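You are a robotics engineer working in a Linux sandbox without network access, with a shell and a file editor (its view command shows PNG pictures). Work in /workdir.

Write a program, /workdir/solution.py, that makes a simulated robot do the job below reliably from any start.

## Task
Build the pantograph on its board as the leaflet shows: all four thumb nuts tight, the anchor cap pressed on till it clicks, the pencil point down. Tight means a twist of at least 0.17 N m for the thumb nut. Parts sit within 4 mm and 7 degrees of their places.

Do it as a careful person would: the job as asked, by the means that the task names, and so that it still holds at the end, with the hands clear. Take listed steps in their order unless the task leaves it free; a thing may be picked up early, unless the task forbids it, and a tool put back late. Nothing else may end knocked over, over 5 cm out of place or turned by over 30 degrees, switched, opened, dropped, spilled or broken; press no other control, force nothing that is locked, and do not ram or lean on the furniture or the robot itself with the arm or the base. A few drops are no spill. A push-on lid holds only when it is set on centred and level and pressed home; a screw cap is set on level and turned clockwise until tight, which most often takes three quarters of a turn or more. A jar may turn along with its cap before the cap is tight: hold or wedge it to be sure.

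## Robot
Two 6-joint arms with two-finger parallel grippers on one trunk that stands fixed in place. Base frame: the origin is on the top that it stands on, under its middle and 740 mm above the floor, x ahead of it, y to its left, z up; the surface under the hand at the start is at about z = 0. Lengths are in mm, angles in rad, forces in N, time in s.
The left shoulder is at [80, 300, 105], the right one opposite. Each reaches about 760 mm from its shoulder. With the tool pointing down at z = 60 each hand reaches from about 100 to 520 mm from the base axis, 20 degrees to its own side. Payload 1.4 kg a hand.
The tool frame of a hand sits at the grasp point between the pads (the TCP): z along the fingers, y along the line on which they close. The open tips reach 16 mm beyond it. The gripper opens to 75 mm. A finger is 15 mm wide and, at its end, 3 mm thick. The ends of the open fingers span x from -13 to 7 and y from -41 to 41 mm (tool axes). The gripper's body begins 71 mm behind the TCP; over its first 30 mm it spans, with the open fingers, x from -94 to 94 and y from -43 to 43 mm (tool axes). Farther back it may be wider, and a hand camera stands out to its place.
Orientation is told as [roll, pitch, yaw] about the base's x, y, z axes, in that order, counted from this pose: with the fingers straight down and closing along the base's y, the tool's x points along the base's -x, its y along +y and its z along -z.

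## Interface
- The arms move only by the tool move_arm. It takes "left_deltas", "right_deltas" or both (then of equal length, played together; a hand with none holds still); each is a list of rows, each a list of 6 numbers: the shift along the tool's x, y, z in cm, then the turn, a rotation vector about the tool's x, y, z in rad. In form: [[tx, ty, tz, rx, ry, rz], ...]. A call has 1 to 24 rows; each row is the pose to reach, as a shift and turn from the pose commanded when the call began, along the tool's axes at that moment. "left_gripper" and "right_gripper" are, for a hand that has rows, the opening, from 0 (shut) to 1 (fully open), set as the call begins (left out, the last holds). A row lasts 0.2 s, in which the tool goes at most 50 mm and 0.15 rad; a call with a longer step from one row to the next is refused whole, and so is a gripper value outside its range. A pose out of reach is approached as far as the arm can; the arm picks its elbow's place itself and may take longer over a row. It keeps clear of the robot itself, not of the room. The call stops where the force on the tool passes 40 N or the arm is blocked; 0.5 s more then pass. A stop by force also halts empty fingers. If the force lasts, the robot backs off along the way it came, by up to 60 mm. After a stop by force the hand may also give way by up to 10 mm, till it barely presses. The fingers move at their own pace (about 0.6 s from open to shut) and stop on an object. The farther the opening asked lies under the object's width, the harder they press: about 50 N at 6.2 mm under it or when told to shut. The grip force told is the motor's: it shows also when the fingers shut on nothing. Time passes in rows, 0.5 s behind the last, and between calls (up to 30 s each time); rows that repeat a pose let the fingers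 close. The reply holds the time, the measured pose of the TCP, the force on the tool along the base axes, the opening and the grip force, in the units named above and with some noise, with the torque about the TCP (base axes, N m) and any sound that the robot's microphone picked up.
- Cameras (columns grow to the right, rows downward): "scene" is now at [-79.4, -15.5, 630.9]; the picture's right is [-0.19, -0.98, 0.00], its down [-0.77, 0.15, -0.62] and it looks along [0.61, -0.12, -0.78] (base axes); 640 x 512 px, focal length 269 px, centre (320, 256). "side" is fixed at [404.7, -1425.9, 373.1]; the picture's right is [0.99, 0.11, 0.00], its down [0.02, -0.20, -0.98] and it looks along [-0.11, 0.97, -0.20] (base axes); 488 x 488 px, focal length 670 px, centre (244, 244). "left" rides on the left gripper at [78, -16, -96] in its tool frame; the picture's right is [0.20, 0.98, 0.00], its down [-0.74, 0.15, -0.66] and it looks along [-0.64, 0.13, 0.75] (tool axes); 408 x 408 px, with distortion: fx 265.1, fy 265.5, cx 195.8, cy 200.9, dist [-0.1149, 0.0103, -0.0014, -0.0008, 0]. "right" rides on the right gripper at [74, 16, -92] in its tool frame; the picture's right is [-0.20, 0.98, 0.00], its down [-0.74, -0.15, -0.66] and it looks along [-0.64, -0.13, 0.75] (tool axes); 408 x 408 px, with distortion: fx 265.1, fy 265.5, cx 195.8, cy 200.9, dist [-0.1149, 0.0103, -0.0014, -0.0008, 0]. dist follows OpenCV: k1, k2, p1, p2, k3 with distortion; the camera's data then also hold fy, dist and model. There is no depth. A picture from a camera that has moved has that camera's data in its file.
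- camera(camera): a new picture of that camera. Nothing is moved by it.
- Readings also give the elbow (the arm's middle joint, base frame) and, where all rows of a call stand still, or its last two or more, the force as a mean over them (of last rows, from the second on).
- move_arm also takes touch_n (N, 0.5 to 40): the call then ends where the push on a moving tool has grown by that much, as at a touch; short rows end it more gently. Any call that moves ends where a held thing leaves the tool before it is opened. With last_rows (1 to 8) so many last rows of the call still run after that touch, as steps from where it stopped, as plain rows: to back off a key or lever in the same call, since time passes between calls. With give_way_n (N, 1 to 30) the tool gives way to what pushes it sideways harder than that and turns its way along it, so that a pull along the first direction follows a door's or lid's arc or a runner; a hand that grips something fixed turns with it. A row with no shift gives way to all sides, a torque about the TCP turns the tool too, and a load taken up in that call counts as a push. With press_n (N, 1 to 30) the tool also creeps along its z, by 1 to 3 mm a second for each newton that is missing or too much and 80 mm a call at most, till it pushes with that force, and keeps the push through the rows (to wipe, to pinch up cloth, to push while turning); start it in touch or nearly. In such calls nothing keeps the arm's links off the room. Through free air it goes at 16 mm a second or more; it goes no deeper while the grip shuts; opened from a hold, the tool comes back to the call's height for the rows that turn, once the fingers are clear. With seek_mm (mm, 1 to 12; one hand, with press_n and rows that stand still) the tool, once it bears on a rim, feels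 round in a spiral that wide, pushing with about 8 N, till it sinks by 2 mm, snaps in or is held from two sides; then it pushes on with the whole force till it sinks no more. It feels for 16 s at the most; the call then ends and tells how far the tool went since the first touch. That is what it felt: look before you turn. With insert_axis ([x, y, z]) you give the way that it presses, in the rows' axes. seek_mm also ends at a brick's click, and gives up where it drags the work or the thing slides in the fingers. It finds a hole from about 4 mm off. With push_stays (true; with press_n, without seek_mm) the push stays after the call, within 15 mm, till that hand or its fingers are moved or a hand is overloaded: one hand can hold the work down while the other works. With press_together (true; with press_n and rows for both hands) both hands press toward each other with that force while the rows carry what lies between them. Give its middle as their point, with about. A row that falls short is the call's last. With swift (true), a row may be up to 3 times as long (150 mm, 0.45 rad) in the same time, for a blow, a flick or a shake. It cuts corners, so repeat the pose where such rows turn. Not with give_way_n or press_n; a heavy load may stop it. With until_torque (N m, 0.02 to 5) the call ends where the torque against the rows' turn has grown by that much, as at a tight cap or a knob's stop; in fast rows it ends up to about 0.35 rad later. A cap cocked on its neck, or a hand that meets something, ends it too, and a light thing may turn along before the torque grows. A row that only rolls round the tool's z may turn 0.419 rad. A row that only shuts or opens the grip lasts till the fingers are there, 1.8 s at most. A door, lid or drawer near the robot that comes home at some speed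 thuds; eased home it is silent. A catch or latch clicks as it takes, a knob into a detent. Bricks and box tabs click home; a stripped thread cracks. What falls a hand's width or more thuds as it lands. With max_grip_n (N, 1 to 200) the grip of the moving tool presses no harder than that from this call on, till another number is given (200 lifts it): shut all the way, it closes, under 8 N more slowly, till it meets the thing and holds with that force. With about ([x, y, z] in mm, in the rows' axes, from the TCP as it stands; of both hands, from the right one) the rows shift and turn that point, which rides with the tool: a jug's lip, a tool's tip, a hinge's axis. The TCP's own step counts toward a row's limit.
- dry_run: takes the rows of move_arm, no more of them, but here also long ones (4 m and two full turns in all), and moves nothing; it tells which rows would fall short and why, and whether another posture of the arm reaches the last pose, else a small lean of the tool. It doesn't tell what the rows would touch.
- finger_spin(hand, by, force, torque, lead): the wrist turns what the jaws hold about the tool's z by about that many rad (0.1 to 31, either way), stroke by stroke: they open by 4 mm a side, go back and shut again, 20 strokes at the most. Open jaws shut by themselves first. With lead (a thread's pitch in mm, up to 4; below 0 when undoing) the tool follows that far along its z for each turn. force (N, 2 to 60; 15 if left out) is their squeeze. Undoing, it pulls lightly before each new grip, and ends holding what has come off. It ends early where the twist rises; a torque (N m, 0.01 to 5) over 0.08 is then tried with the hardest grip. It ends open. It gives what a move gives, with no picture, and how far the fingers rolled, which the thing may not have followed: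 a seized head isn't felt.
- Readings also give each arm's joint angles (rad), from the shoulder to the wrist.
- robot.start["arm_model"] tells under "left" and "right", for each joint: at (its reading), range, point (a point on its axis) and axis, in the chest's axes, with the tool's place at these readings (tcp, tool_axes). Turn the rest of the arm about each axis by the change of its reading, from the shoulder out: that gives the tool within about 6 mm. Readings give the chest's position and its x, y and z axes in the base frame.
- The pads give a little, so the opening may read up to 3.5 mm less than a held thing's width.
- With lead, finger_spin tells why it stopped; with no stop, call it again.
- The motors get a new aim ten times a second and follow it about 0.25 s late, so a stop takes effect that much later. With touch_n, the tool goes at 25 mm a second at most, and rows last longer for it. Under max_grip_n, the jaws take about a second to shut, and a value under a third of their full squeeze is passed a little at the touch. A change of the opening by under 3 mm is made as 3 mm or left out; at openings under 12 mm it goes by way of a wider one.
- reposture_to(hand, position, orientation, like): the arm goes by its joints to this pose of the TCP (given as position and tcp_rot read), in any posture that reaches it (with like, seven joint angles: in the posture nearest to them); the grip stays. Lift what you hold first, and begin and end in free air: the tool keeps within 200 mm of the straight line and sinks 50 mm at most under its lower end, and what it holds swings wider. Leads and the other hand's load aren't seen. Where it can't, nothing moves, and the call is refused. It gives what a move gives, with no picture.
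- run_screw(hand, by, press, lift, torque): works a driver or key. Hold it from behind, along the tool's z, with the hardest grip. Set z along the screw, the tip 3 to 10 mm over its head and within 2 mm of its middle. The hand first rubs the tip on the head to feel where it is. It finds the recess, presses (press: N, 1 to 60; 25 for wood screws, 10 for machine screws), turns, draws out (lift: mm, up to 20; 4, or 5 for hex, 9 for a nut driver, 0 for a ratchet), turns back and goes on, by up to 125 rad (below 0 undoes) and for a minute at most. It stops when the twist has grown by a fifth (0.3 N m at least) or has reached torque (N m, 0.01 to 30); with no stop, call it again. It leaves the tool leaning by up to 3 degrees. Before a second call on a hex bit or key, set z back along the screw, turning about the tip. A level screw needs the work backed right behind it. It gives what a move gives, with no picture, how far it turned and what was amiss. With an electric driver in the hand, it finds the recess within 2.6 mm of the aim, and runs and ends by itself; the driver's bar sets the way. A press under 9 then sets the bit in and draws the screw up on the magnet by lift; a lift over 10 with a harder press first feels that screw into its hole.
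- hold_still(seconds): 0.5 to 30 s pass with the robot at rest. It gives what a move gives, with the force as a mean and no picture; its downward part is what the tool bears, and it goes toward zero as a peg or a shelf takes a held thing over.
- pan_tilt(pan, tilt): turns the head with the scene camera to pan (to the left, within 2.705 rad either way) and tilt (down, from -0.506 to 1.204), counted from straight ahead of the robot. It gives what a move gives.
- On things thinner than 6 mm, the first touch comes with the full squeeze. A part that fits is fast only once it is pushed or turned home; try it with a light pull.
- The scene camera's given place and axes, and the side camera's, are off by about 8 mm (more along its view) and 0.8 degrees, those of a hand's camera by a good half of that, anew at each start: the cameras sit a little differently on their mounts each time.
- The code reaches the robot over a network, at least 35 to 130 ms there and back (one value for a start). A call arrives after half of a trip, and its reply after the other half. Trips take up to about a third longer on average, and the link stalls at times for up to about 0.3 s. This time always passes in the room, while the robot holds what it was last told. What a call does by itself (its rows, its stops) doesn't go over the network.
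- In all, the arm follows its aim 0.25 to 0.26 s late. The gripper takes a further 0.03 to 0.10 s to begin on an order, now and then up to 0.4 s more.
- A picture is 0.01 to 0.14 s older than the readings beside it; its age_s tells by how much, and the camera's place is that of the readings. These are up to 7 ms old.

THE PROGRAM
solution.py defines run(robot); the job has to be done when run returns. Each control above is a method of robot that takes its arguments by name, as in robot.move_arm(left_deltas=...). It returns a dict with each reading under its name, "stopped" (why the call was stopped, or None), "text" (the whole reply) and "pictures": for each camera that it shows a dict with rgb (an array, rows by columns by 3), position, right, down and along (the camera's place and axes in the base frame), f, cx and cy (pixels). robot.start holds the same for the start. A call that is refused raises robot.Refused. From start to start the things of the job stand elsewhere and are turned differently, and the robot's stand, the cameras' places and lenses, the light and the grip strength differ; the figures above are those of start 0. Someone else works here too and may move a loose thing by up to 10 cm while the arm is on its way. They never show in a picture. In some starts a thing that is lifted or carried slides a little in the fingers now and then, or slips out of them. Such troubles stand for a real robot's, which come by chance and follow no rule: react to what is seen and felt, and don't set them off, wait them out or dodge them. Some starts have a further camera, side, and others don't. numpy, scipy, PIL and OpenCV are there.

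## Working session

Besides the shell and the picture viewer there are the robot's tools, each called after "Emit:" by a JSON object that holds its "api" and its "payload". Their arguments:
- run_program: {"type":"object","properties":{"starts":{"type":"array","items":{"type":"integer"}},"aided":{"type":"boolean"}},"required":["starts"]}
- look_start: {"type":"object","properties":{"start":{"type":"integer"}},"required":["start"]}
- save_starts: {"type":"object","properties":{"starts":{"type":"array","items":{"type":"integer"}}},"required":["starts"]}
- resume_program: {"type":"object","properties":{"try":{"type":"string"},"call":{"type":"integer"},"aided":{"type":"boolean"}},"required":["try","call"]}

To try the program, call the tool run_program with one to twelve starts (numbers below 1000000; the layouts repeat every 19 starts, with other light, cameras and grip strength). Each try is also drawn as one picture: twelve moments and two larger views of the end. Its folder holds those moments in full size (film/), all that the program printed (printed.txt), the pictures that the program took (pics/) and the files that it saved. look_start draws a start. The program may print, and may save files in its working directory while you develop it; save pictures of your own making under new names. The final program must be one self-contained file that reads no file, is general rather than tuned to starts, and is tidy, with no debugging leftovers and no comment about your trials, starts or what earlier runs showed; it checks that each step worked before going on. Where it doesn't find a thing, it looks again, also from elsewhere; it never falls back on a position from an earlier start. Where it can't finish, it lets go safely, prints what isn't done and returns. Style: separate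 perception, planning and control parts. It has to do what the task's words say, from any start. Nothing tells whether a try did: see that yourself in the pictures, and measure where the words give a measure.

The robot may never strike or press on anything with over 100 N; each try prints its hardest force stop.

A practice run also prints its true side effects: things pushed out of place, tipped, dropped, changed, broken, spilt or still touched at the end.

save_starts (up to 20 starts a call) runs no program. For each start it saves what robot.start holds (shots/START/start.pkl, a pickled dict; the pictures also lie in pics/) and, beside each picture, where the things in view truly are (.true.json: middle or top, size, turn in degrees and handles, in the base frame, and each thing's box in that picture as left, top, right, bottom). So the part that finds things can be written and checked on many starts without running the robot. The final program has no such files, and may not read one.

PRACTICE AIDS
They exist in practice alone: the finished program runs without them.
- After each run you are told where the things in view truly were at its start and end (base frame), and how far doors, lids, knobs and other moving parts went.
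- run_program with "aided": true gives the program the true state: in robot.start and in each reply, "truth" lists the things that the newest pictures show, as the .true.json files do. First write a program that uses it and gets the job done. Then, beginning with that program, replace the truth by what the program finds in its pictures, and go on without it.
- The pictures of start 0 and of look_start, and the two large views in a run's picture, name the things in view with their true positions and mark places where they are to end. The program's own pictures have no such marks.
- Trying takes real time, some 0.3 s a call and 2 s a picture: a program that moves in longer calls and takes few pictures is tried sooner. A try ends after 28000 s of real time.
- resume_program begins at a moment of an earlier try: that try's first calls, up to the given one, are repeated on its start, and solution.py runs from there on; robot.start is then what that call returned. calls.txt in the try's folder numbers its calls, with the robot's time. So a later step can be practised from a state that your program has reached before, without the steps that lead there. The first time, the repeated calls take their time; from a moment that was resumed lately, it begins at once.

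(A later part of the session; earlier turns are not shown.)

```bash
cd /workdir; cat src/e_finding.py
```

```text
# ======================================================================================================
# Perception: the height of things, and finding them by their colours
# ======================================================================================================

class Terrain:
    """The height of all that stands on the table, but for some bodies, on a grid. The pencil is slim and easily
    overlooked, so its place in its tube always counts as taken."""
    CORNER, CELL, SHAPE = np.array([-300.0, -900.0]), 1.5, np.array([760, 1200])
    REACHES = (1.5, 4.5, 9.0, 18.0)
    DEPTHS = {'pine pocket': 5.0, 'walnut pocket': BOARD_TOP - POCKET_FLOOR}
    PENCIL_ROOM = lathe([(PENCIL_RADIUS, 0), (PENCIL_RADIUS, TUBE_FLOOR + PENCIL_LENGTH)], 'black', 12, TUBE_SITE)

    def __init__(self, world, spared=()):
        self.heights = np.zeros(self.SHAPE, np.float32)
        for body in world.bodies:
            if body.known and body not in spared and not any(body.rides_on(arm) for arm in world.arms.values()):
                for solid in body.solids + [self.PENCIL_ROOM] * (body.name == 'pivot board'):
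                    self.add(solid, world.pose(body))
        sizes = [2 * round(reach / self.CELL) + 1 for reach in self.REACHES]
        self.widened = [cv2.dilate(self.heights, cv2.getStructuringElement(cv2.MORPH_ELLIPSE, (size, size))).ravel()
                        for size in sizes]

    def add(self, solid, pose):
        depth = self.DEPTHS.get(MATERIALS[solid.material])
        corners = (carry(pose, solid.vertices)[:, :2] - self.CORNER) / self.CELL
        low, high = np.clip([corners.min(0), corners.max(0) + 2], 0, self.SHAPE).astype(int)
        if (solid.flat and not depth) or (high <= low).any():
            return
        inside = np.zeros(high - low, np.uint8)
        cv2.fillConvexPoly(inside, cv2.convexHull(((corners - low)[:, ::-1] * 8).round().astype(np.int32)), 1, shift=3)
        cells = np.argwhere(inside) + low
        planes = solid.planes @ inverse(pose)
        planes = planes[planes[:, 2] > 0.1]
        tops = (-((cells * self.CELL + self.CORNER) @ planes[:, :2].T + planes[:, 3]) / planes[:, 2]).min(1)
        self.heights[tuple(cells.T)] = tops - depth if depth else np.maximum(self.heights[tuple(cells.T)], tops)

    def cells(self, points):
        rows, columns = (((points[..., k] - self.CORNER[k]) / self.CELL + 0.5).astype(np.int32).clip(0, size - 1)
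                         for k, size in enumerate(self.SHAPE))
        return rows * int(self.SHAPE[1]) + columns

    def under(self, points):
        return self.heights.ravel()[self.cells(points)]

    def gap(self, poses, points, enough):
        """For each pose, about how near these points that ride with it come to anything, up to enough."""
        gaps = []
        for batch in np.array_split(poses.astype(np.float32), len(poses) // 200 + 1):
            placed = (batch[:, :3, :3] @ points.T.astype(np.float32) + batch[:, :3, 3:]).transpose(0, 2, 1)
            cells = self.cells(placed)
            gaps.append(np.min([np.maximum((placed[..., 2] - widened[cells]).min(1), inner)
                                for inner, widened in zip((-np.inf,) + self.REACHES, self.widened)
                                if inner < enough], 0))
        return np.minimum(np.concatenate(gaps), enough)


# The tones that the materials have from above, against the table, and how much they vary. Sheen makes them
# lighter and paler at once.
COLOURS = {'table': ((-0.1, 0, 0), (0.3, 0.035, 0.045)), 'paper': ((0.4, 0, 0), (0.2, 0.035, 0.045)),
           'walnut': ((-0.55, 0.275, 0.23), (0.22, 0.04, 0.055)), 'pine': ((-0.1, 0.125, 0.22), (0.32, 0.028, 0.05)),
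           'beech': ((-0.25, 0.215, 0.29), (0.3, 0.034, 0.045)), 'brass': ((-0.65, 0.27, 0.78), (0.4, 0.09, 0.2)),
           'black': ((-1.35, 0.08, 0.09), (0.33, 0.09, 0.13)), 'red': ((-0.9, 0.78, 0.15), (0.37, 0.18, 0.15)),
           'blue': ((-0.6, -0.45, -0.35), (0.4, 0.18, 0.13))}
WHITENING = np.linalg.cholesky(np.linalg.inv([[1, -0.35, -0.3], [-0.35, 1, 0.65], [-0.3, 0.65, 1]]))
LOOK_ALIKES = {'red': ['ring'], 'black': ['walnut pocket', 'gripper']}
LINK_RADII = 45, 42, 55, 50, 50


class Colours:
    """Tells for each pixel of a view how much it looks like each material, from -0.5 to 1."""

    def __init__(self, view):
        self.view, world = view, view.world
        self.blocked = view.hidden | view.cover([body for body in world.bodies if body.known and body.name in
                                                 ('stand', 'leaflet')], 2) | self.arms()
        tones = view.tones - self.grey()
        self.distances = {name: self.distance(tones - mean, sigma) for name, (mean, sigma) in COLOURS.items()}

    def distance(self, difference, sigma):
        """How unlike a material the pixels are. A channel that is clipped may truly be as much brighter as suits it."""
        misfit, axes = difference / sigma @ WHITENING, TONE_OF_RGB.T / sigma @ WHITENING
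        some = self.view.clipped.any(-1)
        least, free, more = misfit[some], self.view.clipped[some], np.zeros((some.sum(), 3))
        for k in [0, 1, 2] * 6:
            more[:, k] = np.maximum(more[:, k] - (least + more @ axes) @ axes[k] / (axes[k] @ axes[k]), 0) * free[:, k]
        misfit[some] += more @ axes
        return np.square(misfit).sum(-1) / 2 + np.log(sigma).sum()

    def arms(self):
        view, mask = self.view, np.zeros(self.view.image.shape[:2], np.uint8)
        for hand, arm in view.world.arms.items():
            if not view.camera.rides_on(arm):
                balls = [(*place_of(pose), radius) for pose, radius in zip(links(hand, arm.joints), LINK_RADII)]
                balls += [(*carry(arm.tool(), (0, 0, -95)), 105), (*carry(arm.tool(), (0, 0, 0)), 48)]
                for ball in np.vstack([np.linspace(a, b, 10) for a, b in zip(balls, balls[1:])]):
                    point = carry(inverse(view.world.pose(view.camera)), ball[:3])
                    if point[2] > max(ball[3], 0.4 * np.linalg.norm(point)):
                        radius = view.focal[0] * ball[3] * np.linalg.norm(point) ** 0.5 / point[2] ** 1.5
                        cv2.circle(mask, view.project(point).round().astype(int).tolist(), int(radius), 1, -1)
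        return mask > 0

    def grey(self):
        """The tone that the table has in this picture, judged from the surfaces that are known."""
        view = self.view
        pixels = np.argwhere(~self.blocked[::8, ::8]) * 8
        rays = view.rays(pixels[:, ::-1].astype(float))
        depth, _, material = view.cast(rays, view.placed())
        x, y, _ = carry(view.world.pose(view.camera), rays * depth[:, None]).T
        far = 450 if all(body.known for body in view.world.bodies if 'board' in body.name) else 165
        names = np.array(MATERIALS)[material]
        sure = np.isin(names, ('walnut', 'pine')) | ((names == 'table') & (x > 0) & (x < far) & (np.abs(y) < 420))
        if sure.sum() < 20:
            names[:], sure[:] = 'table', True
        index = tuple(pixels[sure].T)
        greys, true = view.tones[index] - [COLOURS[name][0] for name in names[sure]], ~view.clipped[index].any(-1)
        return np.r_[np.median(greys[:, 0]), np.median(greys[true | (true.sum() < 10), 1:], 0)]

    def evidence(self, *names):
        own, other = (np.min([distance for name, distance in self.distances.items() if (name in names) == wanted], 0)
                      for wanted in (True, False))
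        return np.where(self.blocked, 0, np.clip((other - own) / 1.5, -0.5, 1)).astype(np.float32)

    def unexplained(self, part):
        """The evidence for each of a part's colours, less what other known things account for. The socket is always
        left in for a bar, since it tells which one that is."""
        found = {}
        for colour in part.kind.colours:
            others = [body for body in self.view.world.bodies if body.known and body is not part
                      and not (colour == 'brass' and part.kind.is_bar and body.name == 'socket bar')]
            alike = [MATERIALS.index(name) for name in [colour] + LOOK_ALIKES.get(colour, [])]
            evidence = self.evidence(colour)
            unsure = {'brass': self.view.glare, 'beech': self.view.clipped.any(-1)}.get(colour, False)
            evidence[unsure & (evidence < 0)] = 0
            found[colour] = np.where(self.view.cover(others, 2, alike), np.minimum(evidence, -0.1), evidence)
        return found


def likeness(view, evidence, part, pose):
    """How well the part, in a pose from the camera, covers its colours in the view and nothing else: 1 at best, and
    not a number where the view cannot tell."""
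    reach = 2 * int(6 * view.focal[0] / max(np.linalg.norm(place_of(pose)), 100)) + 1
    whole, scores = view.silhouette([(solid, pose) for solid in part.solids], 0), []
    if whole.sum() < 8:
        return np.nan
    rays = view.rays(np.argwhere(whole)[:, ::-1].astype(float))
    depth, _, material = view.cast(rays, [(part, pose)])
    free = view.cast(rays, view.placed(but=part))[0] > depth - 3
    for colour, image in evidence.items():
        own, mask = material == MATERIALS.index(colour), np.zeros(whole.shape, np.uint8)
        mask[whole] = own
        values = image[whole][own & free]
        if np.count_nonzero(values) > max(8, 0.3 * own.sum()):
            close = image[cv2.dilate(mask, np.ones((reach, reach))) > 0]
            scores.append(values.sum() / max(np.maximum(close, 0).sum(), np.abs(values).sum()))
    return np.mean(scores) if scores else np.nan


def end_patches(part):
    """Spots on a bar near its two ends, spots beyond them, and spots where a socket would stand."""
    half = part.solids[0].vertices[:, 0].max()
    spots = (5, BAR_THICKNESS, half - 35), (5, BAR_THICKNESS, half + 30), (8, SOCKET_TOP - 3, half - BAR_WIDTH / 2)
    return np.array([ring(radius, z, 8, (side * x, 0)) for radius, z, x in spots for side in (-1, 1)])


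def ends_seen(view, evidence, part, pose):
    """Tells bars apart by their length and their socket: for each end patch, 1 if the view agrees, -1 if not, and 0 if
    it cannot tell."""
    if not part.kind.is_bar:
        return np.ones(6)
    pixels = view.project(carry(pose, end_patches(part)))
    wood, brass = (evidence[colour][view.index(pixels)] * view.inside(pixels) for colour in ('beech', 'brass'))
    values = np.r_[np.where(brass > 0, brass, wood)[:2], wood[2:4], brass[4:]]
    wanted = np.array([1, 1, -1, -1, -1, 1 if part.name == 'socket bar' else -1])
    there, absent = values.mean(1) > 0.4, values.mean(1) < np.where(wanted > 0, -0.25, 0)
    return np.where((values != 0).all(1), (1 * there - absent) * wanted, 0)


def plausibility(view, evidence, part, pose):
    """The likeness, less for a bar whose ends are not seen, and none for one that is another bar."""
    ends = ends_seen(view, evidence, part, pose)
    return likeness(view, evidence, part, pose) * (0.6 + 0.4 * ends.mean()) * (ends.min() >= 0)


def face_seen(view, part, pose):
    """Tells the two faces of a nut or of the cap apart. A nut's flat face is evenly lit and the one with the collar is
    not; the cap's open end has a dark middle. From -1 to 1 as the view disagrees or agrees with the pose; 0 if it
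    cannot tell."""
    facing, is_nut = unit(place_of(inverse(pose)) - part.kind.middle)[2], part.name == 'thumb nut'
    radii = (5, 6, 7, 8, 9) if is_nut else (0.5, 1.5, 2.5, 5, 6)
    heights = (NUT_COLLAR - 1.5, NUT_HEIGHT) if is_nut else (0, CAP_HEIGHT - 2.5)
    points = np.vstack([ring(radius, heights[int(facing > 0)]) for radius in radii])
    spots, out = carry(pose, points), np.hypot(*points[:, :2].T)
    pixels = view.project(spots)
    free = view.shows(pixels) & (view.cast(unit(spots), view.placed(but=part))[0] > np.linalg.norm(spots, axis=1) - 1)
    if abs(facing) < (0.5 if is_nut else 0.3) or free.mean() < 0.95 or view.glare[view.index(pixels)].mean() > 0.3:
        return 0.0
    soft = cv2.GaussianBlur(view.tones[..., 0], (0, 0), 0.8)
    lightness = cv2.remap(soft, pixels[None].astype(np.float32), None, cv2.INTER_LINEAR)[0]
    if is_nut:
        smooth = np.c_[points[:, :2], np.ones(len(points)), out]
        underside = np.log(np.std(lightness - smooth @ np.linalg.lstsq(smooth, lightness, rcond=None)[0]) / 0.05 + 1e-3)
    else:
        underside = (np.percentile(lightness[out > 4], 25) - np.percentile(lightness[out < 4], 15)) / 0.1 - 1
    return -np.sign(facing) * np.clip(underside, -1, 1)


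def sightings(view, evidence, footprint, height, yaws, cell, count):
    """Lays the evidence flat at a height and gives the best (score, pose) matches of a convex footprint in it."""
    grid = np.stack([*np.meshgrid(np.arange(-40, 660, cell), np.arange(-620, 700, cell), indexing='ij')], -1)
    points = carry(inverse(view.world.pose(view.camera)) @ shift(0, 0, height), np.pad(grid, ((0, 0), (0, 0), (0, 1))))
    pixels = np.where(points[..., 2:] > 0.3 * np.linalg.norm(points, axis=-1, keepdims=True), view.project(points), -9)
    flat = cv2.remap(evidence, pixels.astype(np.float32), None, cv2.INTER_LINEAR)
    rim = int(np.ceil(9 / cell))
    half = int(np.linalg.norm(footprint[:, :2], axis=1).max() / cell) + rim + 3
    scores = []
    for yaw in yaws:
        shape = np.zeros((2 * half + 1,) * 2, np.uint8)
        corners = (carry(turn(Z * yaw), footprint)[:, 1::-1] / cell + half) * 8
        cv2.fillConvexPoly(shape, cv2.convexHull(corners.round().astype(np.int32)), 1, shift=3)
        inner, outer = (widened(shape, margin).astype(np.uint8) for margin in (1, 1 + rim))
        inside, around = (cv2.filter2D(image, -1, mask / mask.sum(), borderType=cv2.BORDER_CONSTANT)
                          for image, mask in ((flat, shape), (np.maximum(flat, 0), outer - inner)))
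        scores.append(inside - 0.8 * around)
    reachable = np.min([apart(grid, arm_base(hand)) for hand in HANDS], 0) < 560
    score, which, found = np.where(reachable, np.max(scores, 0), -1), np.argmax(scores, 0), []
    for _ in range(count):
        best = np.unravel_index(score.argmax(), score.shape)
        pose = shift(*grid[best], height) @ turn(Z * yaws[which[best]])
        found.append((score[best], pose))
        taken = np.maximum(0.8 * np.ptp(footprint[:, :2], axis=0), 20)
        score[(np.abs((grid - grid[best]) @ pose[:2, :2]) < taken).all(-1)] = -1
    return found


def part_sightings(view, evidence, part, count):
    """The (score, pose) pairs of where a view shows something like the part; each lies on the ray to its middle."""
    kind = part.kind
    footprint = carry(kind.lying(turn(Y * kind.rests[0] * DEG)), kind.solids[0].vertices)
    long = np.ptp(footprint[:, 0]) > 40
    found = sightings(view, np.max(list(evidence.values()), 0), footprint * [1, 0.9, 1] if long else footprint * 0.8,
                      25, np.arange(0, 180, 4 if long else 180) * DEG, 2.5, count)
    return [(score, pose) for score, pose in found if score > (0.12 if long else 0.2)]


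def attitudes(kind, yaw):
    """The ways that a part may lie, the usual ones first, each with whether that is a flat and steady one."""
    if kind.is_bar:
        return [(turn(Z * (yaw + half)), steady) for steady in (True, False) for half in (0, np.pi)[:3 - kind.turns]]
    if 0 not in kind.rests:
        return [(turn(Z * (yaw + half)) @ turn(Y * 90 * DEG), steady)
                for steady in (True, False) for half in (0, np.pi)]
    ways = [(turn(Y * tilt * DEG) @ turn(Z * yaw * DEG), True) for tilt in kind.rests if tilt != 90
            for yaw in ((0, 20, 40) if kind.turns else (0,))]
    leaning = [(90, 12, True), (25, 6, False), (52, 8, False), (120, 8, False)]
    return ways + [(turn(Z * 2 * np.pi * k / count) @ turn(Y * tilt * DEG), steady)
                   for tilt, count, steady in leaning for k in range(count)]


def resting_poses(terrain, kind, eye, sighting, attitude):
    """The poses with this attitude, borne by the terrain, whose middle lies on the ray from the eye to a sighting.
    A bar that fits nowhere is taken to lie where it fits best."""
    lying, ray, ways = kind.lying(attitude), place_of(sighting) - eye, []
    least_borne, most_blocked = (0.04, 0.03) if kind.is_bar else (0.3, 0.45)
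    around = terrain.under(place_of(sighting) + np.vstack([ring(radius, 0) for radius in range(0, 49, 8)]))
    for level in np.unique(around[around < 60].round()):
        x, y, _ = eye + ray * (level + carry(lying, kind.middle)[2] - eye[2]) / ray[2]
        pose = shift(x, y, level) @ lying
        skin = carry(pose, kind.skin)
        heights = terrain.under(skin) - level
        borne, blocked = np.mean(np.abs(heights[skin[:, 2] < level + 1.5]) < 1.5), np.mean(heights > 1.5)
        ways.append((max(least_borne - borne, blocked - most_blocked), pose))
    ways.sort(key=lambda way: way[0])
    return [pose for rank, (misfit, pose) in enumerate(ways)
            if misfit < 0 or (kind.is_bar and ways[0][0] >= 0 and rank < 2)]


def sliding(pose, distance, angle, lift=0.02, tilt=1e-4, point=(0, 0, 0)):
    """The covariance, in a body's own axes, of its moving about on a level top."""
    axes = adjoint(shift(*point) @ inverse(pose) @ shift(*place_of(pose)))
    return axes @ spread(distance, distance, lift, tilt, tilt, angle) @ axes.T


class Guess:
    """A way that a part may lie, with its pose counted from a nearby body, and how well views bear it out."""

    def __init__(self, world, part, near, pose, steady):
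        self.part, self.near, self.steady, self.scores, self.ends = part, near, steady, [], np.zeros(6)
        self.first = self.pose = inverse(world.pose(near)) @ pose
        self.covariance = self.doubt(pose)

    def doubt(self, pose):
        kind = self.part.kind
        return sliding(pose, *((5, 0.05) if kind.is_bar else (3, 0.25)),
                       *((0.4, 0.005) if self.steady else (4, 0.1) if kind.is_bar else (2, 0.2)), kind.middle)

    @property
    def score(self):
        standing = self.part.kind.is_pivot and tilt_of(self.first) < 0.1
        lifted = abs(carry(self.pose, self.part.kind.middle)[2] - carry(self.first, self.part.kind.middle)[2])
        return (np.mean(self.scores) + self.steady * (0.06 - 0.02 * np.clip(lifted - 1.5, 0, 5)) + 0.06 * standing
                - 0.5 * (self.ends.min() < 0))

    def test(self, view, evidence):
        """Fits the guess to one more view and scores its outline and its colours; False if it is not in view."""
        frame, covariance = view.pose_of(self.near), self.covariance + spread(*[0.6] * 3, *[0.005] * 3)
        fit = track(view, self.part, frame @ self.pose, covariance)
        if fit.information is None:
            return False
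        self.pose = inverse(frame) @ fit.pose
        self.covariance = np.linalg.inv(np.linalg.inv(covariance) + 0.5 * fit.information)
        self.ends += ends_seen(view, evidence, self.part, fit.pose)
        self.scores.append(0.5 * (fit.quality + np.nan_to_num(likeness(view, evidence, self.part, fit.pose), nan=0.4)))
        if self.part.name in ('thumb nut', 'anchor cap'):
            self.scores[-1] += 0.15 * min(face_seen(view, self.part, fit.pose), 0)
        self.dev = getattr(self, 'dev', []) + [(round(fit.quality, 2), round(float(2 * self.scores[-1] - fit.quality), 2))]  # DEV
        return True

    def settled(self):
        """The fitted pose; for a steady one, with the height and the tilt that it must have."""
        if not self.steady:
            return self.pose
        before, after = (carry(pose, self.part.kind.middle) for pose in (self.first, self.pose))
        turned = turn(Z * yaw_of(self.pose @ inverse(self.first)))
        return shift(*(after - before)[:2]) @ about(before, turned) @ self.first
```

```bash
cd /workdir; cat src/i_skills.py
```

```text
# ======================================================================================================
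# Control: getting about, and finding a part with the hands' cameras
# ======================================================================================================

PARKED = np.array([1.65, 0.25, -0.1, -0.15, 0, 0])
OVER_ALL = 130.0
SEARCH_PLACES = [np.array([x, y, 10.0]) for y in (0, -170, 170, -340, 340, -510, 510) for x in (200, 370)]


def travel(hand, goal, width=None, lowest=0.0):
    """Takes the hand to a pose in free air."""
    up, across, down = route(hand, goal, hand.width if width is None else width, lowest)
    hand.parked = False
    if np.abs(up[-1] - hand.joints).max() > 0.02:
        hand.follow(hand.pace(up, STEADY * 1.5))
    legs = [hand.pace(across, FAST)]
    if np.abs(down[-1] - down[0]).max() > 0.02:
        legs.append(hand.pace(down, STEADY * 1.5, down[0]))
    hand.follow(np.vstack(legs), width)


def park(hand):
    """Raises the hand and swings it out to its own side."""
    if not hand.parked:
        travel(hand, forward(hand.name, PARKED * [SIDE[hand.name], 1, 1, 1, 1, 1])[0], lowest=OVER_ALL)
        hand.parked = True


def go(hand, goal, width=None):
    """Travels, with the other hand out of the way."""
    park(hand.other)
    travel(hand, goal, width)


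def overview(bench):
    """Surveys the table with both arms out of the picture, and from other sides if anything is missing."""
    for hand in bench.hands:
        park(hand)
    bench.astray = False
    for pan in (0.0, -0.4, 0.4):
        bench.survey(pan)
        if all(body.known for body in bench.boards + bench.parts):
            return
    if not all(board.known for board in bench.boards):
        raise Setback('the boards are not found')


def view_twice(bench, place, distance, hands=None):
    """Takes a hand to two viewpoints of a place, and yields it at each."""
    hand, poses = viewpoints(bench, place, distance, hands or bench.hands)
    for pose in poses:
        go(hand, pose, OPEN_WIDTH)
        yield hand


def inspect(bench, part, place, leads=2):
    """Looks at a place from two sides and finds out how the part lies there; False if it is not there. If it is sighted
    only farther off or from the second side, the nearest such lead is followed."""
    bench.forget(part)
    guesses, others = None, []
    for second, hand in enumerate(view_twice(bench, place, 95 if part.kind.is_bar else 70)):
        bench.look(hand)
        if guesses is None:
            sighting = bench.sight(part, place)
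            if sighting is None:
                continue
            if second or apart(place_of(sighting), place) > (45 if leads else 70):
                others.append(place_of(sighting))
                continue
            guesses = bench.guesses(part, sighting)
        guesses = bench.weed(guesses, 12)
        log_guesses(bench, guesses)  # DEV
    if others and leads:
        return inspect(bench, part, min(others, key=functools.partial(apart, place)), leads - 1)
    for side in (0, 1):
        if guesses and guesses[0].score > 0.55 and not guesses[0].ends[side::2].all():
            end = carry(bench.pose(guesses[0].near) @ guesses[0].pose, end_patches(part)[4 + side, 0])
            for hand in view_twice(bench, end, 95):
                bench.look(hand)
                guesses = bench.weed(guesses, 12)
                log_guesses(bench, guesses)  # DEV
                if not guesses or guesses[0].ends[side::2].all():
                    break
    if not guesses or guesses[0].score < 0.55:
        bench.forget(part)
        return False
    bench.adopt(guesses[0])
    say('ADOPTED', part.name, truth_of(bench, part))  # DEV
    bench.find_parts(part)
    return True


def locate(bench, part):
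    """Makes sure of how the part lies. Where it is not, looks for it from the head, and then all over the table."""
    last = bench.middle(part) if part.known else bench.home(part)
    if part.known and inspect(bench, part, last):
        return
    overview(bench)
    places = sorted(SEARCH_PLACES, key=lambda place: min(apart(place, last) + 50, apart(place, bench.home(part))))
    for place in ([bench.middle(part)] if part.known else []) + places:
        try:
            if inspect(bench, part, place):
                return
        except Setback:
            bench.forget(part)
    raise Setback(f'the {part.name} is not found')


# ======================================================================================================
# Control: taking parts and setting them down
# ======================================================================================================

LOOSE = np.array([1.0, 1.0, 1.2, 0.02, 0.02, 0.03])
ROUGH = np.array([2.5, 2.5, 3.0, 0.04, 0.04, 0.06])


def close_on(hand, kind):
    hand.shut()
    say('gripped', hand.width, hand.squeeze)  # DEV
    if not holds(hand, kind):
        hand.set_width(kind.width + PLAY_TO_GRIP)
        raise Setback('the grip has missed')


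def holds(hand, kind):
    return max(kind.width - 4.5, 1.5) < hand.width < kind.width + 2


def reach_for(bench, hand, part, grip, width, wary):
    """Brings the open jaws round a part. Unless wary, the hand goes on even if its camera cannot make the part out."""
    go(hand, bench.pose(part) @ grip @ shift(0, 0, -50), width)
    bench.look(hand)
    expected, aside = bench.middle(part), leeway(bench, part, bench.pose(part) @ grip, width)
    fit = bench.measure(part, sliding(bench.pose(part), 4, 0.05))
    for back, speed, tolerance in ((22, STEADY, ROUGH), (0, SLOW, LOOSE)):
        say('drift %.1f' % apart(bench.middle(part), expected))  # DEV
        if apart(bench.middle(part), expected) > 8 or (wary and not fit.good and not bench.shows(part)):
            raise Setback(f'the {part.name} is no longer where it was')
        hand.glide(aside @ bench.pose(part) @ grip @ shift(0, 0, -back), speed)
        fit = bench.look(hand, part, sliding(bench.pose(part), 2, 0.03))
        hand.trim((aside if back else np.eye(4)) @ bench.pose(part) @ grip @ shift(0, 0, -back), Z * 10, tolerance)
    bench.look(hand, part)
    say('before grip', truth_of(bench, part), 'aside', place_of(aside), 'left', place_of(inverse(hand.tool) @ bench.pose(part) @ grip))  # DEV
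    if place_of(inverse(hand.tool) @ bench.pose(part) @ grip)[2] > 4.5:
        raise Setback(f'the fingers do not get down round the {part.name}')


def take(bench, part, transfer, wary):
    """Grips a part and lifts it."""
    hand = transfer.hand
    bench.world.restate(part, inverse(bench.pose(part)) @ transfer.source)
    reach_for(bench, hand, part, transfer.grip, part.kind.width + PLAY_TO_GRIP, wary)
    close_on(hand, part.kind)
    hand.clicked = hand.other.clicked = False
    bench.gripped(hand, part, transfer.grip)
    hand.glide(shift(0, 0, lift_for(part)) @ hand.tool, SLOW)
    check_grip(bench, hand)


def check_grip(bench, hand):
    """Measures how the part sits in the jaws, where it may have slid down or swung."""
    part = hand.held
    if not holds(hand, part.kind):
        raise Setback(f'the {part.name} has slipped out')
    axes, slide = adjoint(inverse(part.pose) @ shift(0, 0, 10)), np.r_[hand.tool[2, :3] * [4, 0, 4], 0, 0, 0]
    bench.world.doubt(part, axes @ spread(0.4, 0.1, 0.4, 0.003, 0.01, 0.003) @ axes.T)
    bench.world.doubt(part, spread(0, 0, 0, 0, 0, 0.05 * part.kind.is_pivot))
    before = part.pose  # DEV
    bench.look(hand, part, axes @ (spread(0.8, 0.2, 0.8, 0.01, 0.12, 0.01) + np.outer(slide, slide)) @ axes.T)
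    say('grip check', twist_of(inverse(before) @ part.pose) * [1, 1, 1, 1e3, 1e3, 1e3], truth_of(bench, part))  # DEV


def let_go(bench, hand):
    part = hand.held
    hand.relax()
    hand.set_width(part.kind.width + PLAY_TO_GRIP)
    bench.world.hand_over(part, None)
    hand.held = None
    hand.back_off()


def set_down(bench, hand, target):
    """Lays the held part on the table."""
    part = hand.held
    travel(hand, shift(0, 0, 25) @ target @ inverse(part.pose))
    check_grip(bench, hand)
    goal = shift(0, 0, 4) @ target @ inverse(part.pose)
    hand.glide(goal)
    hand.trim(goal, Z * 10, ROUGH)
    hand.sink(carry(bench.pose(part), part.kind.skin)[:, 2].min() + 1, place_of(part.pose))
    say('set down', truth_of(bench, part))  # DEV
    let_go(bench, hand)


def lift_clear(bench, part, hand, width, tool, move):
    """Pinches a part anyhow, and takes it to a free place if it stays in the jaws."""
    pose = bench.pose(part)
    reach_for(bench, hand, part, inverse(pose) @ tool, width, False)
    hand.shut()
    say('pinched', hand.width, hand.squeeze)  # DEV
    goal = move @ hand.tool
    hand.glide(shift(0, 0, 25) @ hand.tool)
    if hand.width > 3:
        bench.forget(part)
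        travel(hand, shift(0, 0, 25) @ goal, lowest=60)
        hand.glide(shift(0, 0, 5) @ goal)
        hand.trim(shift(0, 0, 5) @ goal, Z * 10, ROUGH)
        hand.sink(hand.tool[2, 3] - goal[2, 3], Z * 10)
        bench.lay(part, move @ pose, sliding(pose, 5, 0.3))
    hand.relax(width + 6, rows=3)
    hand.back_off()


def push_clear(bench, part, tried, noise):
    """Shoves a part to a freer place, and notes that among the places tried."""
    hand, width, start, way = plan_push(bench, part, tried, noise)
    tried.append(bench.middle(part) + way)
    pose, near = bench.pose(part), bench.board_near(bench.middle(part))
    legs = np.linspace(0, 1, int(np.linalg.norm(way) / 35) + 2)
    tools = [start @ shift(0, 0, -26)] + [shift(*step) @ start for step in np.outer(legs, way)]
    goals = [inverse(bench.pose(near)) @ tool for tool in tools]
    go(hand, start @ shift(0, 0, -50), width)
    bench.forget(part)
    for goal in goals:
        bench.look(hand)
        hand.glide(bench.pose(near) @ goal)
        hand.trim(bench.pose(near) @ goal, Z * 10, ROUGH * 0.7, tries=3)
    hand.glide(shift(*(Z * 35 - 8 * unit(way))) @ hand.tool, STEADY)
    bench.lay(part, shift(*way) @ pose, sliding(pose, 10, 0.3))


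# ======================================================================================================
# Control: fitting parts in
# ======================================================================================================

HOVER = 9.5
# Where a part does not go in, it is tried a little to each side (mm); a pivot is turned as well (degrees), and rocked
# in its pocket's mouth.
OFFSETS = (0, 0, 0), (0, 0, 0), (0.8, 0, 22), (-0.8, 0, -22), (0, 0.8, 0), (0, -0.8, 0)
ROCKINGS = 0, 10 * DEG, -24 * DEG


def facing(part, pose, target):
    """The target, turned about its axis to the one of the part's equal poses that is nearest to this pose."""
    relative = inverse(target) @ pose
    yaw = np.arctan2(relative[1, 0] - relative[0, 1], relative[0, 0] + relative[1, 1])
    return target @ turn(Z * (yaw - wrap(yaw, 2 * np.pi / part.kind.turns) if part.kind.turns else yaw))


def offset_from(bench, part, seat):
    """The twist from the seat to the part."""
    return twist_of(inverse(facing(part, bench.pose(part), seat.pose(bench))) @ bench.pose(part))


def tool_for(bench, part, seat, height):
    """The tool's pose with which the held part is at a height over its seat."""
    return shift(0, 0, height) @ facing(part, bench.pose(part), seat.pose(bench)) @ inverse(part.pose)


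def offset_seen(bench, hand, seat):
    """The held part's offset after a look. Only a bar is long enough to be measured well so near to its seat."""
    bench.look(hand, hand.held if hand.held.kind.is_bar else None)
    say('offset', offset_from(bench, hand.held, seat) * [1, 1, 1, 1e3, 1e3, 1e3], truth_of(bench, hand.held))  # DEV
    return offset_from(bench, hand.held, seat)


def caught(bench, part):
    """Whether the part is a nut that has come down on a stud, or the cap after its click. If it were lifted, it would
    take the work along."""
    if part.name == 'anchor cap':
        return any(hand.clicked for hand in bench.hands)
    tips = [carry(bench.pose(pivot), Z * PIVOT_HEIGHT) for pivot in bench.seated if pivot.kind.is_pivot]
    place = place_of(bench.pose(part))
    return part.name == 'thumb nut' and any(apart(place, tip) < 3.5 and place[2] < tip[2] for tip in tips)


def sits_in(bench, part, seat):
    offset = offset_from(bench, part, seat)
    return np.linalg.norm(offset[:2]) < 3 and offset[2] < seat.rest + 2.5 and np.linalg.norm(offset[3:]) < 0.25


def line_up(bench, hand, seat):
    """Jogs the held part till a sink of a few millimetres will take it into its seat's mouth; gives that gap."""
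    part = hand.held
    for attempt in range(12):
        height = offset_seen(bench, hand, seat)[2]
        if height < seat.entry + 0.5 and not caught(bench, part):
            hand.glide(shift(0, 0, seat.entry + HOVER - height) @ hand.tool)
        for jog in range(3):
            if caught(bench, part):
                return 0.0
            goal, point = tool_for(bench, part, seat, seat.entry), place_of(part.pose)
            gap = offset_from(bench, part, seat)[2] - seat.entry
            error, rates = hand.error_at(goal, point, hand.sunk(gap, point))
            error[2] = np.clip(gap, HOVER - 5, HOVER + 2.5) - gap
            say('line up', error * [1, 1, 1, 1e3, 1e3, 1e3])  # DEV
            if not hand.correct(error, rates, seat.tolerance * (1 + 0.05 * attempt)):
                if not jog:
                    return gap
                break
            if np.all(np.abs(error) < 3 * seat.tolerance):
                break
    raise Setback(f'the {part.name} could not be lined up')


def lower_in(bench, hand, seat, gap):
    """Lowers the lined-up part as far as it goes without force; tells whether that is as far as it should."""
    part, point = hand.held, place_of(hand.held.pose)
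    if seat.entry > 12:
        hand.sink(gap + 5, point)
        offset_seen(bench, hand, seat)
        for height in np.linspace(seat.entry - 5, 2, int(seat.entry / 12) + 1)[1:]:
            hand.glide(tool_for(bench, part, seat, height), 12)
            if offset_seen(bench, hand, seat)[2] > height + 5:
                return False
    for push, rocking in [(1.5, None), (3.5, None)] + [(3.5, angle) for angle in ROCKINGS if part.kind.is_pivot]:
        hand.sink(offset_from(bench, part, seat)[2] - max(seat.rest - 2, 0), point, push)
        if rocking is not None:
            hand.rock(point, rocking)
        say('sunk', push, rocking)  # DEV
        offset = offset_seen(bench, hand, seat)
        if offset[2] > seat.rest + 1 and np.linalg.norm(offset[:2]) > 1.8:
            hand.trim(tool_for(bench, part, seat, offset[2]), point, 2 * seat.tolerance, tries=3)
        elif offset[2] < seat.rest + 2.5:
            break
    return sits_in(bench, part, seat) or caught(bench, part)


def insert(bench, hand, seat, target):
    """Brings the held part into its seat, still held."""
    part = hand.held
    height = max(seat.entry + 22, 42 * part.kind.is_pivot)
    if caught(bench, part):
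        return
    travel(hand, shift(0, 0, height) @ target @ inverse(part.pose))
    try:
        for x, y, yaw in OFFSETS:
            seat.offset = shift(x, y) @ turn(Z * yaw * DEG * part.kind.is_pivot)
            check_grip(bench, hand)
            hand.glide(tool_for(bench, part, seat, seat.entry + HOVER))
            if lower_in(bench, hand, seat, line_up(bench, hand, seat)):
                return
            tell('NOT IN', part.name)  # DEV
            bench.unsettle(bench.board, 1, 0.005)
            hand.glide(shift(0, 0, height - offset_from(bench, part, seat)[2]) @ hand.tool)
    finally:
        seat.offset = np.eye(4)
    raise Setback(f'the {part.name} does not go in')


def build_in(bench, part, seat):
    """From now on the part counts as one with the board. A nut is still up on its thread."""
    pose = shift(0, 0, seat.rest * (part.name == 'thumb nut')) @ facing(part, bench.pose(part), seat.pose(bench))
    bench.world.put(part, bench.board, inverse(bench.pose(bench.board)) @ pose, seat.play)
    bench.seated.append(part)
    seat.part, seat.confirmed = part, True


def leave_seated(bench, hand, seat):
    """Lets go of the part, and looks whether it sits where it belongs."""
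    part = hand.held
    let_go(bench, hand)
    build_in(bench, part, seat)
    seat.confirmed = False
    bench.unsettle(bench.board, 1, 0.005)
    seat.confirmed = bench.look(hand, part).good
    say('SEATED', part.name, offset_from(bench, part, seat) * [1, 1, 1, 1e3, 1e3, 1e3], truth_of(bench, part))  # DEV


def confirm(bench, seat):
    """Looks at a seat from other sides; a part that is not seen in it counts as loose again."""
    part = seat.part
    if not any(bench.look(hand, part).good for hand in view_twice(bench, bench.middle(part), 70)):
        bench.seated.remove(part)
        seat.part = None
        raise Setback(f'the {part.name} is not in its place')
    seat.confirmed = True


# ======================================================================================================
# Control: screwing the nuts down
# ======================================================================================================

# In N m. The first two count beyond the joints' friction; the proofs, one for each try, are readings with it.
SNUG_TORQUE, TIGHT_TORQUE = 0.1, 0.22
PROOF_TORQUES = (0.34, 0.33, 0.31)
REGRIP = np.array([0.6, 0.6, 1.0, 0.015, 0.015, 0.1])
TURNING_WIDTH = 2 * NUT_RADIUS + 18


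def twist(hand, centre, angle, step, torque):
    """Turns what the hand grips clockwise round an upright axis; True if that has ended at the torque."""
    path = hand.screw(centre, angle, step)
    if len(path) < 2:
        raise Setback('the hand cannot turn the nut')
    aims = hand.leading(path + np.eye(6)[1] * 0.006)
    before = hand.tool  # DEV
    stopped = hand.send(aims + aims[-1:], until_torque=torque)
    say('twist %.0f of %.0f' % (-twist_of(hand.tool @ inverse(before))[5] / DEG % 360, angle / DEG), step, stopped, 'T', hand.reply[hand.name + '_torque'], 'F', hand.reply[hand.name + '_contact_force'], hand.width)  # DEV
    return stopped


def withstands(hand, centre, torque):
    """Leans on a tightened nut degree by degree; True once it holds the torque, False if the fingers slip first."""
    path, readings = hand.screw(centre, 20 * DEG, 1 * DEG), []
    for aim in hand.leading(path)[2:-1] if len(path) > 4 else []:
        hand.send([aim] * 3)
        readings.append(hand.reply[hand.name + '_torque'][2])
        say('proof', hand.reply[hand.name + '_torque'], 'lag %.0f turned %.1f' % ((hand.aim - hand.joints)[5] * 1e3, (path[0] - hand.joints)[5] / DEG))  # DEV
        if readings[-1] > torque or readings[-1] < max(readings) - 0.09:
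            break
    return max(readings, default=0) > torque


def swing_back(hand, centre, start):
    """Takes the open hand back round the nut to the start of a stroke, raised so that it keeps off the bars."""
    angle, raised = twist_of(start @ inverse(hand.tool) @ turn(-Z * 1.5))[5] + 1.5, shift(0, 0, 7) @ start
    arc = [hand.nearest(about(centre, turn(Z * (turned - angle))) @ raised) for turned in np.r_[0, eased(angle, 0.3)]]
    up, down = hand.pace(arc[:1], STEADY)[:-1], hand.pace([arc[-1], hand.nearest(start)], SLOW, arc[-2])
    hand.follow(np.vstack([up, arc[1:-1], down]))


def tighten(bench, seat):
    """Screws a nut down stroke by stroke. Once it is snug, a slow stroke brings it to the torque."""
    nut, stops = seat.part, 0
    hand, start, angle = plan_stroke(bench, nut, shift(*place_of(bench.pose(nut))))
    grip = shift(*-place_of(bench.pose(nut))) @ start

    def stance(back=0):
        return shift(*place_of(bench.pose(nut))) @ grip @ shift(0, 0, -back)

    say('STROKE', hand.name, angle / DEG, hand.model.joints_to_read(start))  # DEV
    go(hand, stance(22), TURNING_WIDTH)
    bench.look(hand, nut)
    hand.trim(stance(22), Z * 10, ROUGH)
    hand.glide(stance())
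    for _ in range(int(9 * 2 * np.pi / angle) + 4):
        seen = bench.look(hand, nut).good
        hand.trim(stance(), Z * 10, REGRIP)
        close_on(hand, nut.kind)
        stopped = twist(hand, bench.middle(nut), angle, *((0.035, TIGHT_TORQUE) if stops else (0.14, SNUG_TORQUE)))
        tight = stops and stopped and withstands(hand, bench.middle(nut), min(PROOF_TORQUES[:stops]))
        stops = stops + 1 if stopped else 0
        hand.relax(TURNING_WIDTH, rows=2)
        bench.world.doubt(nut, spread(0.4, 0.4, 0.7, 0.005, 0.005, 0))
        bench.unsettle(bench.board, 0.7, 0.005)
        seen |= bench.look(hand, nut).good
        say('nut', offset_from(bench, nut, seat) * [1, 1, 1, 1e3, 1e3, 1e3], truth_of(bench, nut))  # DEV
        if tight or not seen:
            hand.back_off()
            if not tight:
                confirm(bench, seat)
            break
        swing_back(hand, bench.middle(nut), stance())
    if not tight or offset_from(bench, nut, seat)[2] > 3:
        raise Setback('a thumb nut is not tight')
```

```bash
cd /workdir; cat src/j_job.py
```

```text
# ======================================================================================================
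# The job: the leaflet's steps in their order
# ======================================================================================================

LOWER_LEVEL, UPPER_LEVEL = SEAT, SEAT + BAR_THICKNESS
STUD_TOP = POCKET_FLOOR + PIVOT_HEIGHT
ATTEMPTS = 10
MISHAPS = (Setback, ArithmeticError, LookupError, TypeError, ValueError, cv2.error)


class Seat:
    """Where a part belongs on the board, and the part once it is there. mouth is the height at which it begins to go
    in, and rest how far over its place it may stop while it is held. tolerance tells how well it has to be
    lined up and play how loosely it sits. guide is another seat with a point of its part, which this one follows.
    misses are the tool's poses in which no part was got for it, and pushes the places that one was shoved to."""

    def __init__(self, name, label, place, mouth, tolerance, play, rest=0.0, guide=None):
        self.name, self.label, self.place, self.entry = name, label, place, mouth - place[2, 3]
        self.tolerance, self.play, self.rest, self.guide = np.array(tolerance), spread(*play), rest, guide
        self.part, self.transfer, self.misses, self.pushes, self.offset = None, None, [], [], np.eye(4)
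        self.confirmed = self.done = False

    def pose(self, bench):
        pose = bench.pose(bench.board) @ self.place
        if self.guide:
            seat, point = self.guide
            pose[:2, 3] = carry(bench.pose(seat.part), point)[:2]
        return pose @ self.offset


def leaflet_steps():
    def bar(name, first, second, level):
        (x, y), (dx, dy) = np.add(SITES[first], SITES[second]) / 2, np.subtract(SITES[second], SITES[first])
        place = shift(x, y, level) @ turn(Z * np.arctan2(dy, dx))
        return Seat(name, f'the {name} from the {first} to the {second} place', place, STUD_TOP,
                    (0.4, 0.4, 1.5, 0.012, 0.012, 0.005), (0.6, 0.6, 0.3, 0.01, 0.005, 0.006))

    pivots = {site: Seat('tracer pivot' if site == 'tracer' else 'black pivot', f'the pivot in the {site} pocket',
                         shift(*SITES[site], POCKET_FLOOR), BOARD_TOP, (0.35, 0.35, 1.5, 0.02, 0.02, 0.015),
                         (0.4, 0.4, 0.2, 0.012, 0.012, 0.03), 2) for site in JOINT_SITES}
    bars = [bar('plain long bar', 'anchor', 'top', LOWER_LEVEL), bar('short bar', 'tracer', 'right', LOWER_LEVEL),
            bar('socket bar', 'top', 'pencil', UPPER_LEVEL), bar('short bar', 'left', 'tracer', UPPER_LEVEL)]
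    exact = (0.35, 0.35, 1.5, 0.015, 0.015, 0.2)
    nuts = [Seat('thumb nut', f'the thumb nut on the {site} pivot', shift(*SITES[site], UPPER_LEVEL + BAR_THICKNESS),
                 STUD_TOP, exact, (0.6, 0.6, 1, 0.02, 0.02, 0), 6, (pivots[site], Z * PIVOT_HEIGHT))
            for site in JOINT_SITES]
    cap = Seat('anchor cap', 'the anchor cap', shift(*SITES['anchor'], UPPER_LEVEL), ANCHOR_TOP, exact,
               (0.4, 0.4, 0.5, 0.02, 0.02, 0), 4)
    pencil = Seat('pencil', 'the pencil in its socket', shift(*SITES['pencil'], BOARD_TOP), UPPER_LEVEL + SOCKET_TOP,
                  (0.6, 0.6, 1.5, 0.015, 0.015, 0.2), (2, 2, 1.5, 0.05, 0.05, 0), 2, (bars[2], X * BAR_PITCH))
    return [*pivots.values(), *bars, *nuts, cap, pencil]


def prepare(bench, attempt):
    """Finds the things, and lets each hand learn its arm's errors over the board nearest to it."""
    for hand in bench.hands:
        if not hand.parked:
            hand.glide(shift(0, 0, max(150 - hand.tool[2, 3], 0)) @ hand.tool, STEADY)
    overview(bench)
    for hand in bench.hands:
        board = bench.board_near(arm_base(hand.name) + 250 * X)
        for _ in view_twice(bench, place_of(board.pose) + Z * PINE_TOP, 115 + 10 * attempt, [hand]):
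            bench.look(hand)
        bench.find_parts()


def fetch(bench, seat, attempt):
    """Takes a part for the seat. It is pushed clear first where it cannot be taken as it lies, and set down on the way
    where it has to change hands or be turned over. One that is found in the seat stays there."""
    parts = sorted((part for part in bench.loose() if part.name == seat.name), key=functools.partial(hardship, bench))
    part = parts[attempt // 2 % len(parts)]
    for round_ in range(9):
        locate(bench, part)
        if sits_in(bench, part, seat) and (part.name != 'anchor cap' or caught(bench, part)):
            return build_in(bench, part, seat)
        transfer = plan_transfer(bench, part, seat, min(attempt, 4))
        if transfer is None:
            seat.misses.clear()
            pinch = plan_pinch(bench, part, 1 + attempt) if round_ % 3 < 2 else None
            if pinch:
                lift_clear(bench, part, *pinch)
            else:
                push_clear(bench, part, seat.pushes, 1 + attempt)
            continue
        seat.transfer = transfer
        seat.misses.append(transfer.source @ transfer.grip)
        take(bench, part, transfer, attempt < 4)
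        seat.misses.pop()
        if transfer.final:
            return
        set_down(bench, transfer.hand, transfer.target)
        checkpoint(bench)  # DEV
    raise Setback(f'the {part.name} could not be brought to its place')


def fit_in(bench, seat, attempt):
    """Puts a part in its seat. A nut is given its first turn and the cap is pressed home before they are let go."""
    if seat.transfer and seat.transfer.hand.held and not seat.transfer.final:
        set_down(bench, seat.transfer.hand, seat.transfer.target)
    if not any(hand.held for hand in bench.hands):
        fetch(bench, seat, attempt)
    if seat.part:
        return
    hand, part = seat.transfer.hand, seat.transfer.hand.held
    insert(bench, hand, seat, seat.transfer.target)
    if seat.name == 'thumb nut':
        with contextlib.suppress(Setback):
            twist(hand, bench.middle(part), sweep_of(bench, hand), 0.14, SNUG_TORQUE)
    if seat.name == 'anchor cap' and not hand.press(place_of(part.pose), np.arange(6, 47, 5)):
        raise Setback('the anchor cap has not clicked')
    leave_seated(bench, hand, seat)
    checkpoint(bench)  # DEV


def carry_out(bench, seat, attempt):
    if seat.part is None:
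        fit_in(bench, seat, attempt)
    if not seat.confirmed:
        confirm(bench, seat)
    if seat.name == 'thumb nut':
        tighten(bench, seat)
    seat.done = True
    tell('DONE', seat.label[4:], attempt)  # DEV


def free_hand(bench, hand, anyhow):
    """Gets a hand clear after a setback. What it holds is set down if it will stay as it is set, or anyhow."""
    part = hand.held
    if part and not holds(hand, part.kind):
        hand.held = None
        bench.forget(part)
    if hand.held and caught(bench, part):
        if anyhow:
            let_go(bench, hand)
    elif hand.held:
        hand.glide(shift(0, 0, 30) @ hand.tool)
        stop = plan_stop(bench, hand, anyhow)
        if stop is not None:
            set_down(bench, hand, stop)
    elif not hand.parked:
        hand.relax(hand.width + PLAY_TO_GRIP if hand.squeeze > 5 else None, rows=2)
        hand.back_off()


def persist(bench, step):
    """Tries a step again and again, with the hands freed in between; the step is told how many attempts have failed."""
    for attempt in range(ATTEMPTS):
        try:
            if bench.astray:
                overview(bench)
            return step(attempt)
        except MISHAPS as mishap:
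            log_mishap(mishap)  # DEV
            if attempt == ATTEMPTS - 1:
                raise
            print(f'Trying again: {mishap}.')
            for hand in bench.hands:
                with contextlib.suppress(*MISHAPS):
                    free_hand(bench, hand, False)


def work(bench, steps):
    for seat in steps:
        if not seat.done:
            persist(bench, functools.partial(carry_out, bench, seat))
            checkpoint(bench)  # DEV


def withdraw(bench):
    """Lets go of whatever is held, and takes both hands away from the work."""
    for hand in bench.hands:
        for _ in range(3):
            with contextlib.suppress(*MISHAPS):
                if hand.held or hand.squeeze > 5:
                    free_hand(bench, hand, True)
                if not hand.held:
                    park(hand)


def review(bench, steps):
    """Looks at the work from the head, and from near by at a part that is not seen in its place. If the part is
    missing, its step is not done after all."""
    with contextlib.suppress(*MISHAPS):
        overview(bench)
        for seat in [seat for seat in steps if not (seat.part.kind.is_pivot or bench.shows(seat.part, 0.0))]:
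            tell('DOUBT', seat.label)  # DEV
            with contextlib.suppress(Setback):
                confirm(bench, seat)
            seat.done = seat.part is not None


def run(robot):
    robot = Counting(robot)  # DEV
    bench, steps = Bench(robot), leaflet_steps()
    bench.steps = steps  # DEV
    try:
        persist(bench, functools.partial(prepare, bench))
        checkpoint(bench)  # DEV
        work(bench, steps)
        review(bench, steps)
        work(bench, steps)
    except MISHAPS as mishap:
        print(f'Stopped: {mishap}.')
    withdraw(bench)
    checkpoint(bench)  # DEV
    for seat in steps:
        if not seat.done:
            print(f'Not done: {seat.label}.')
```

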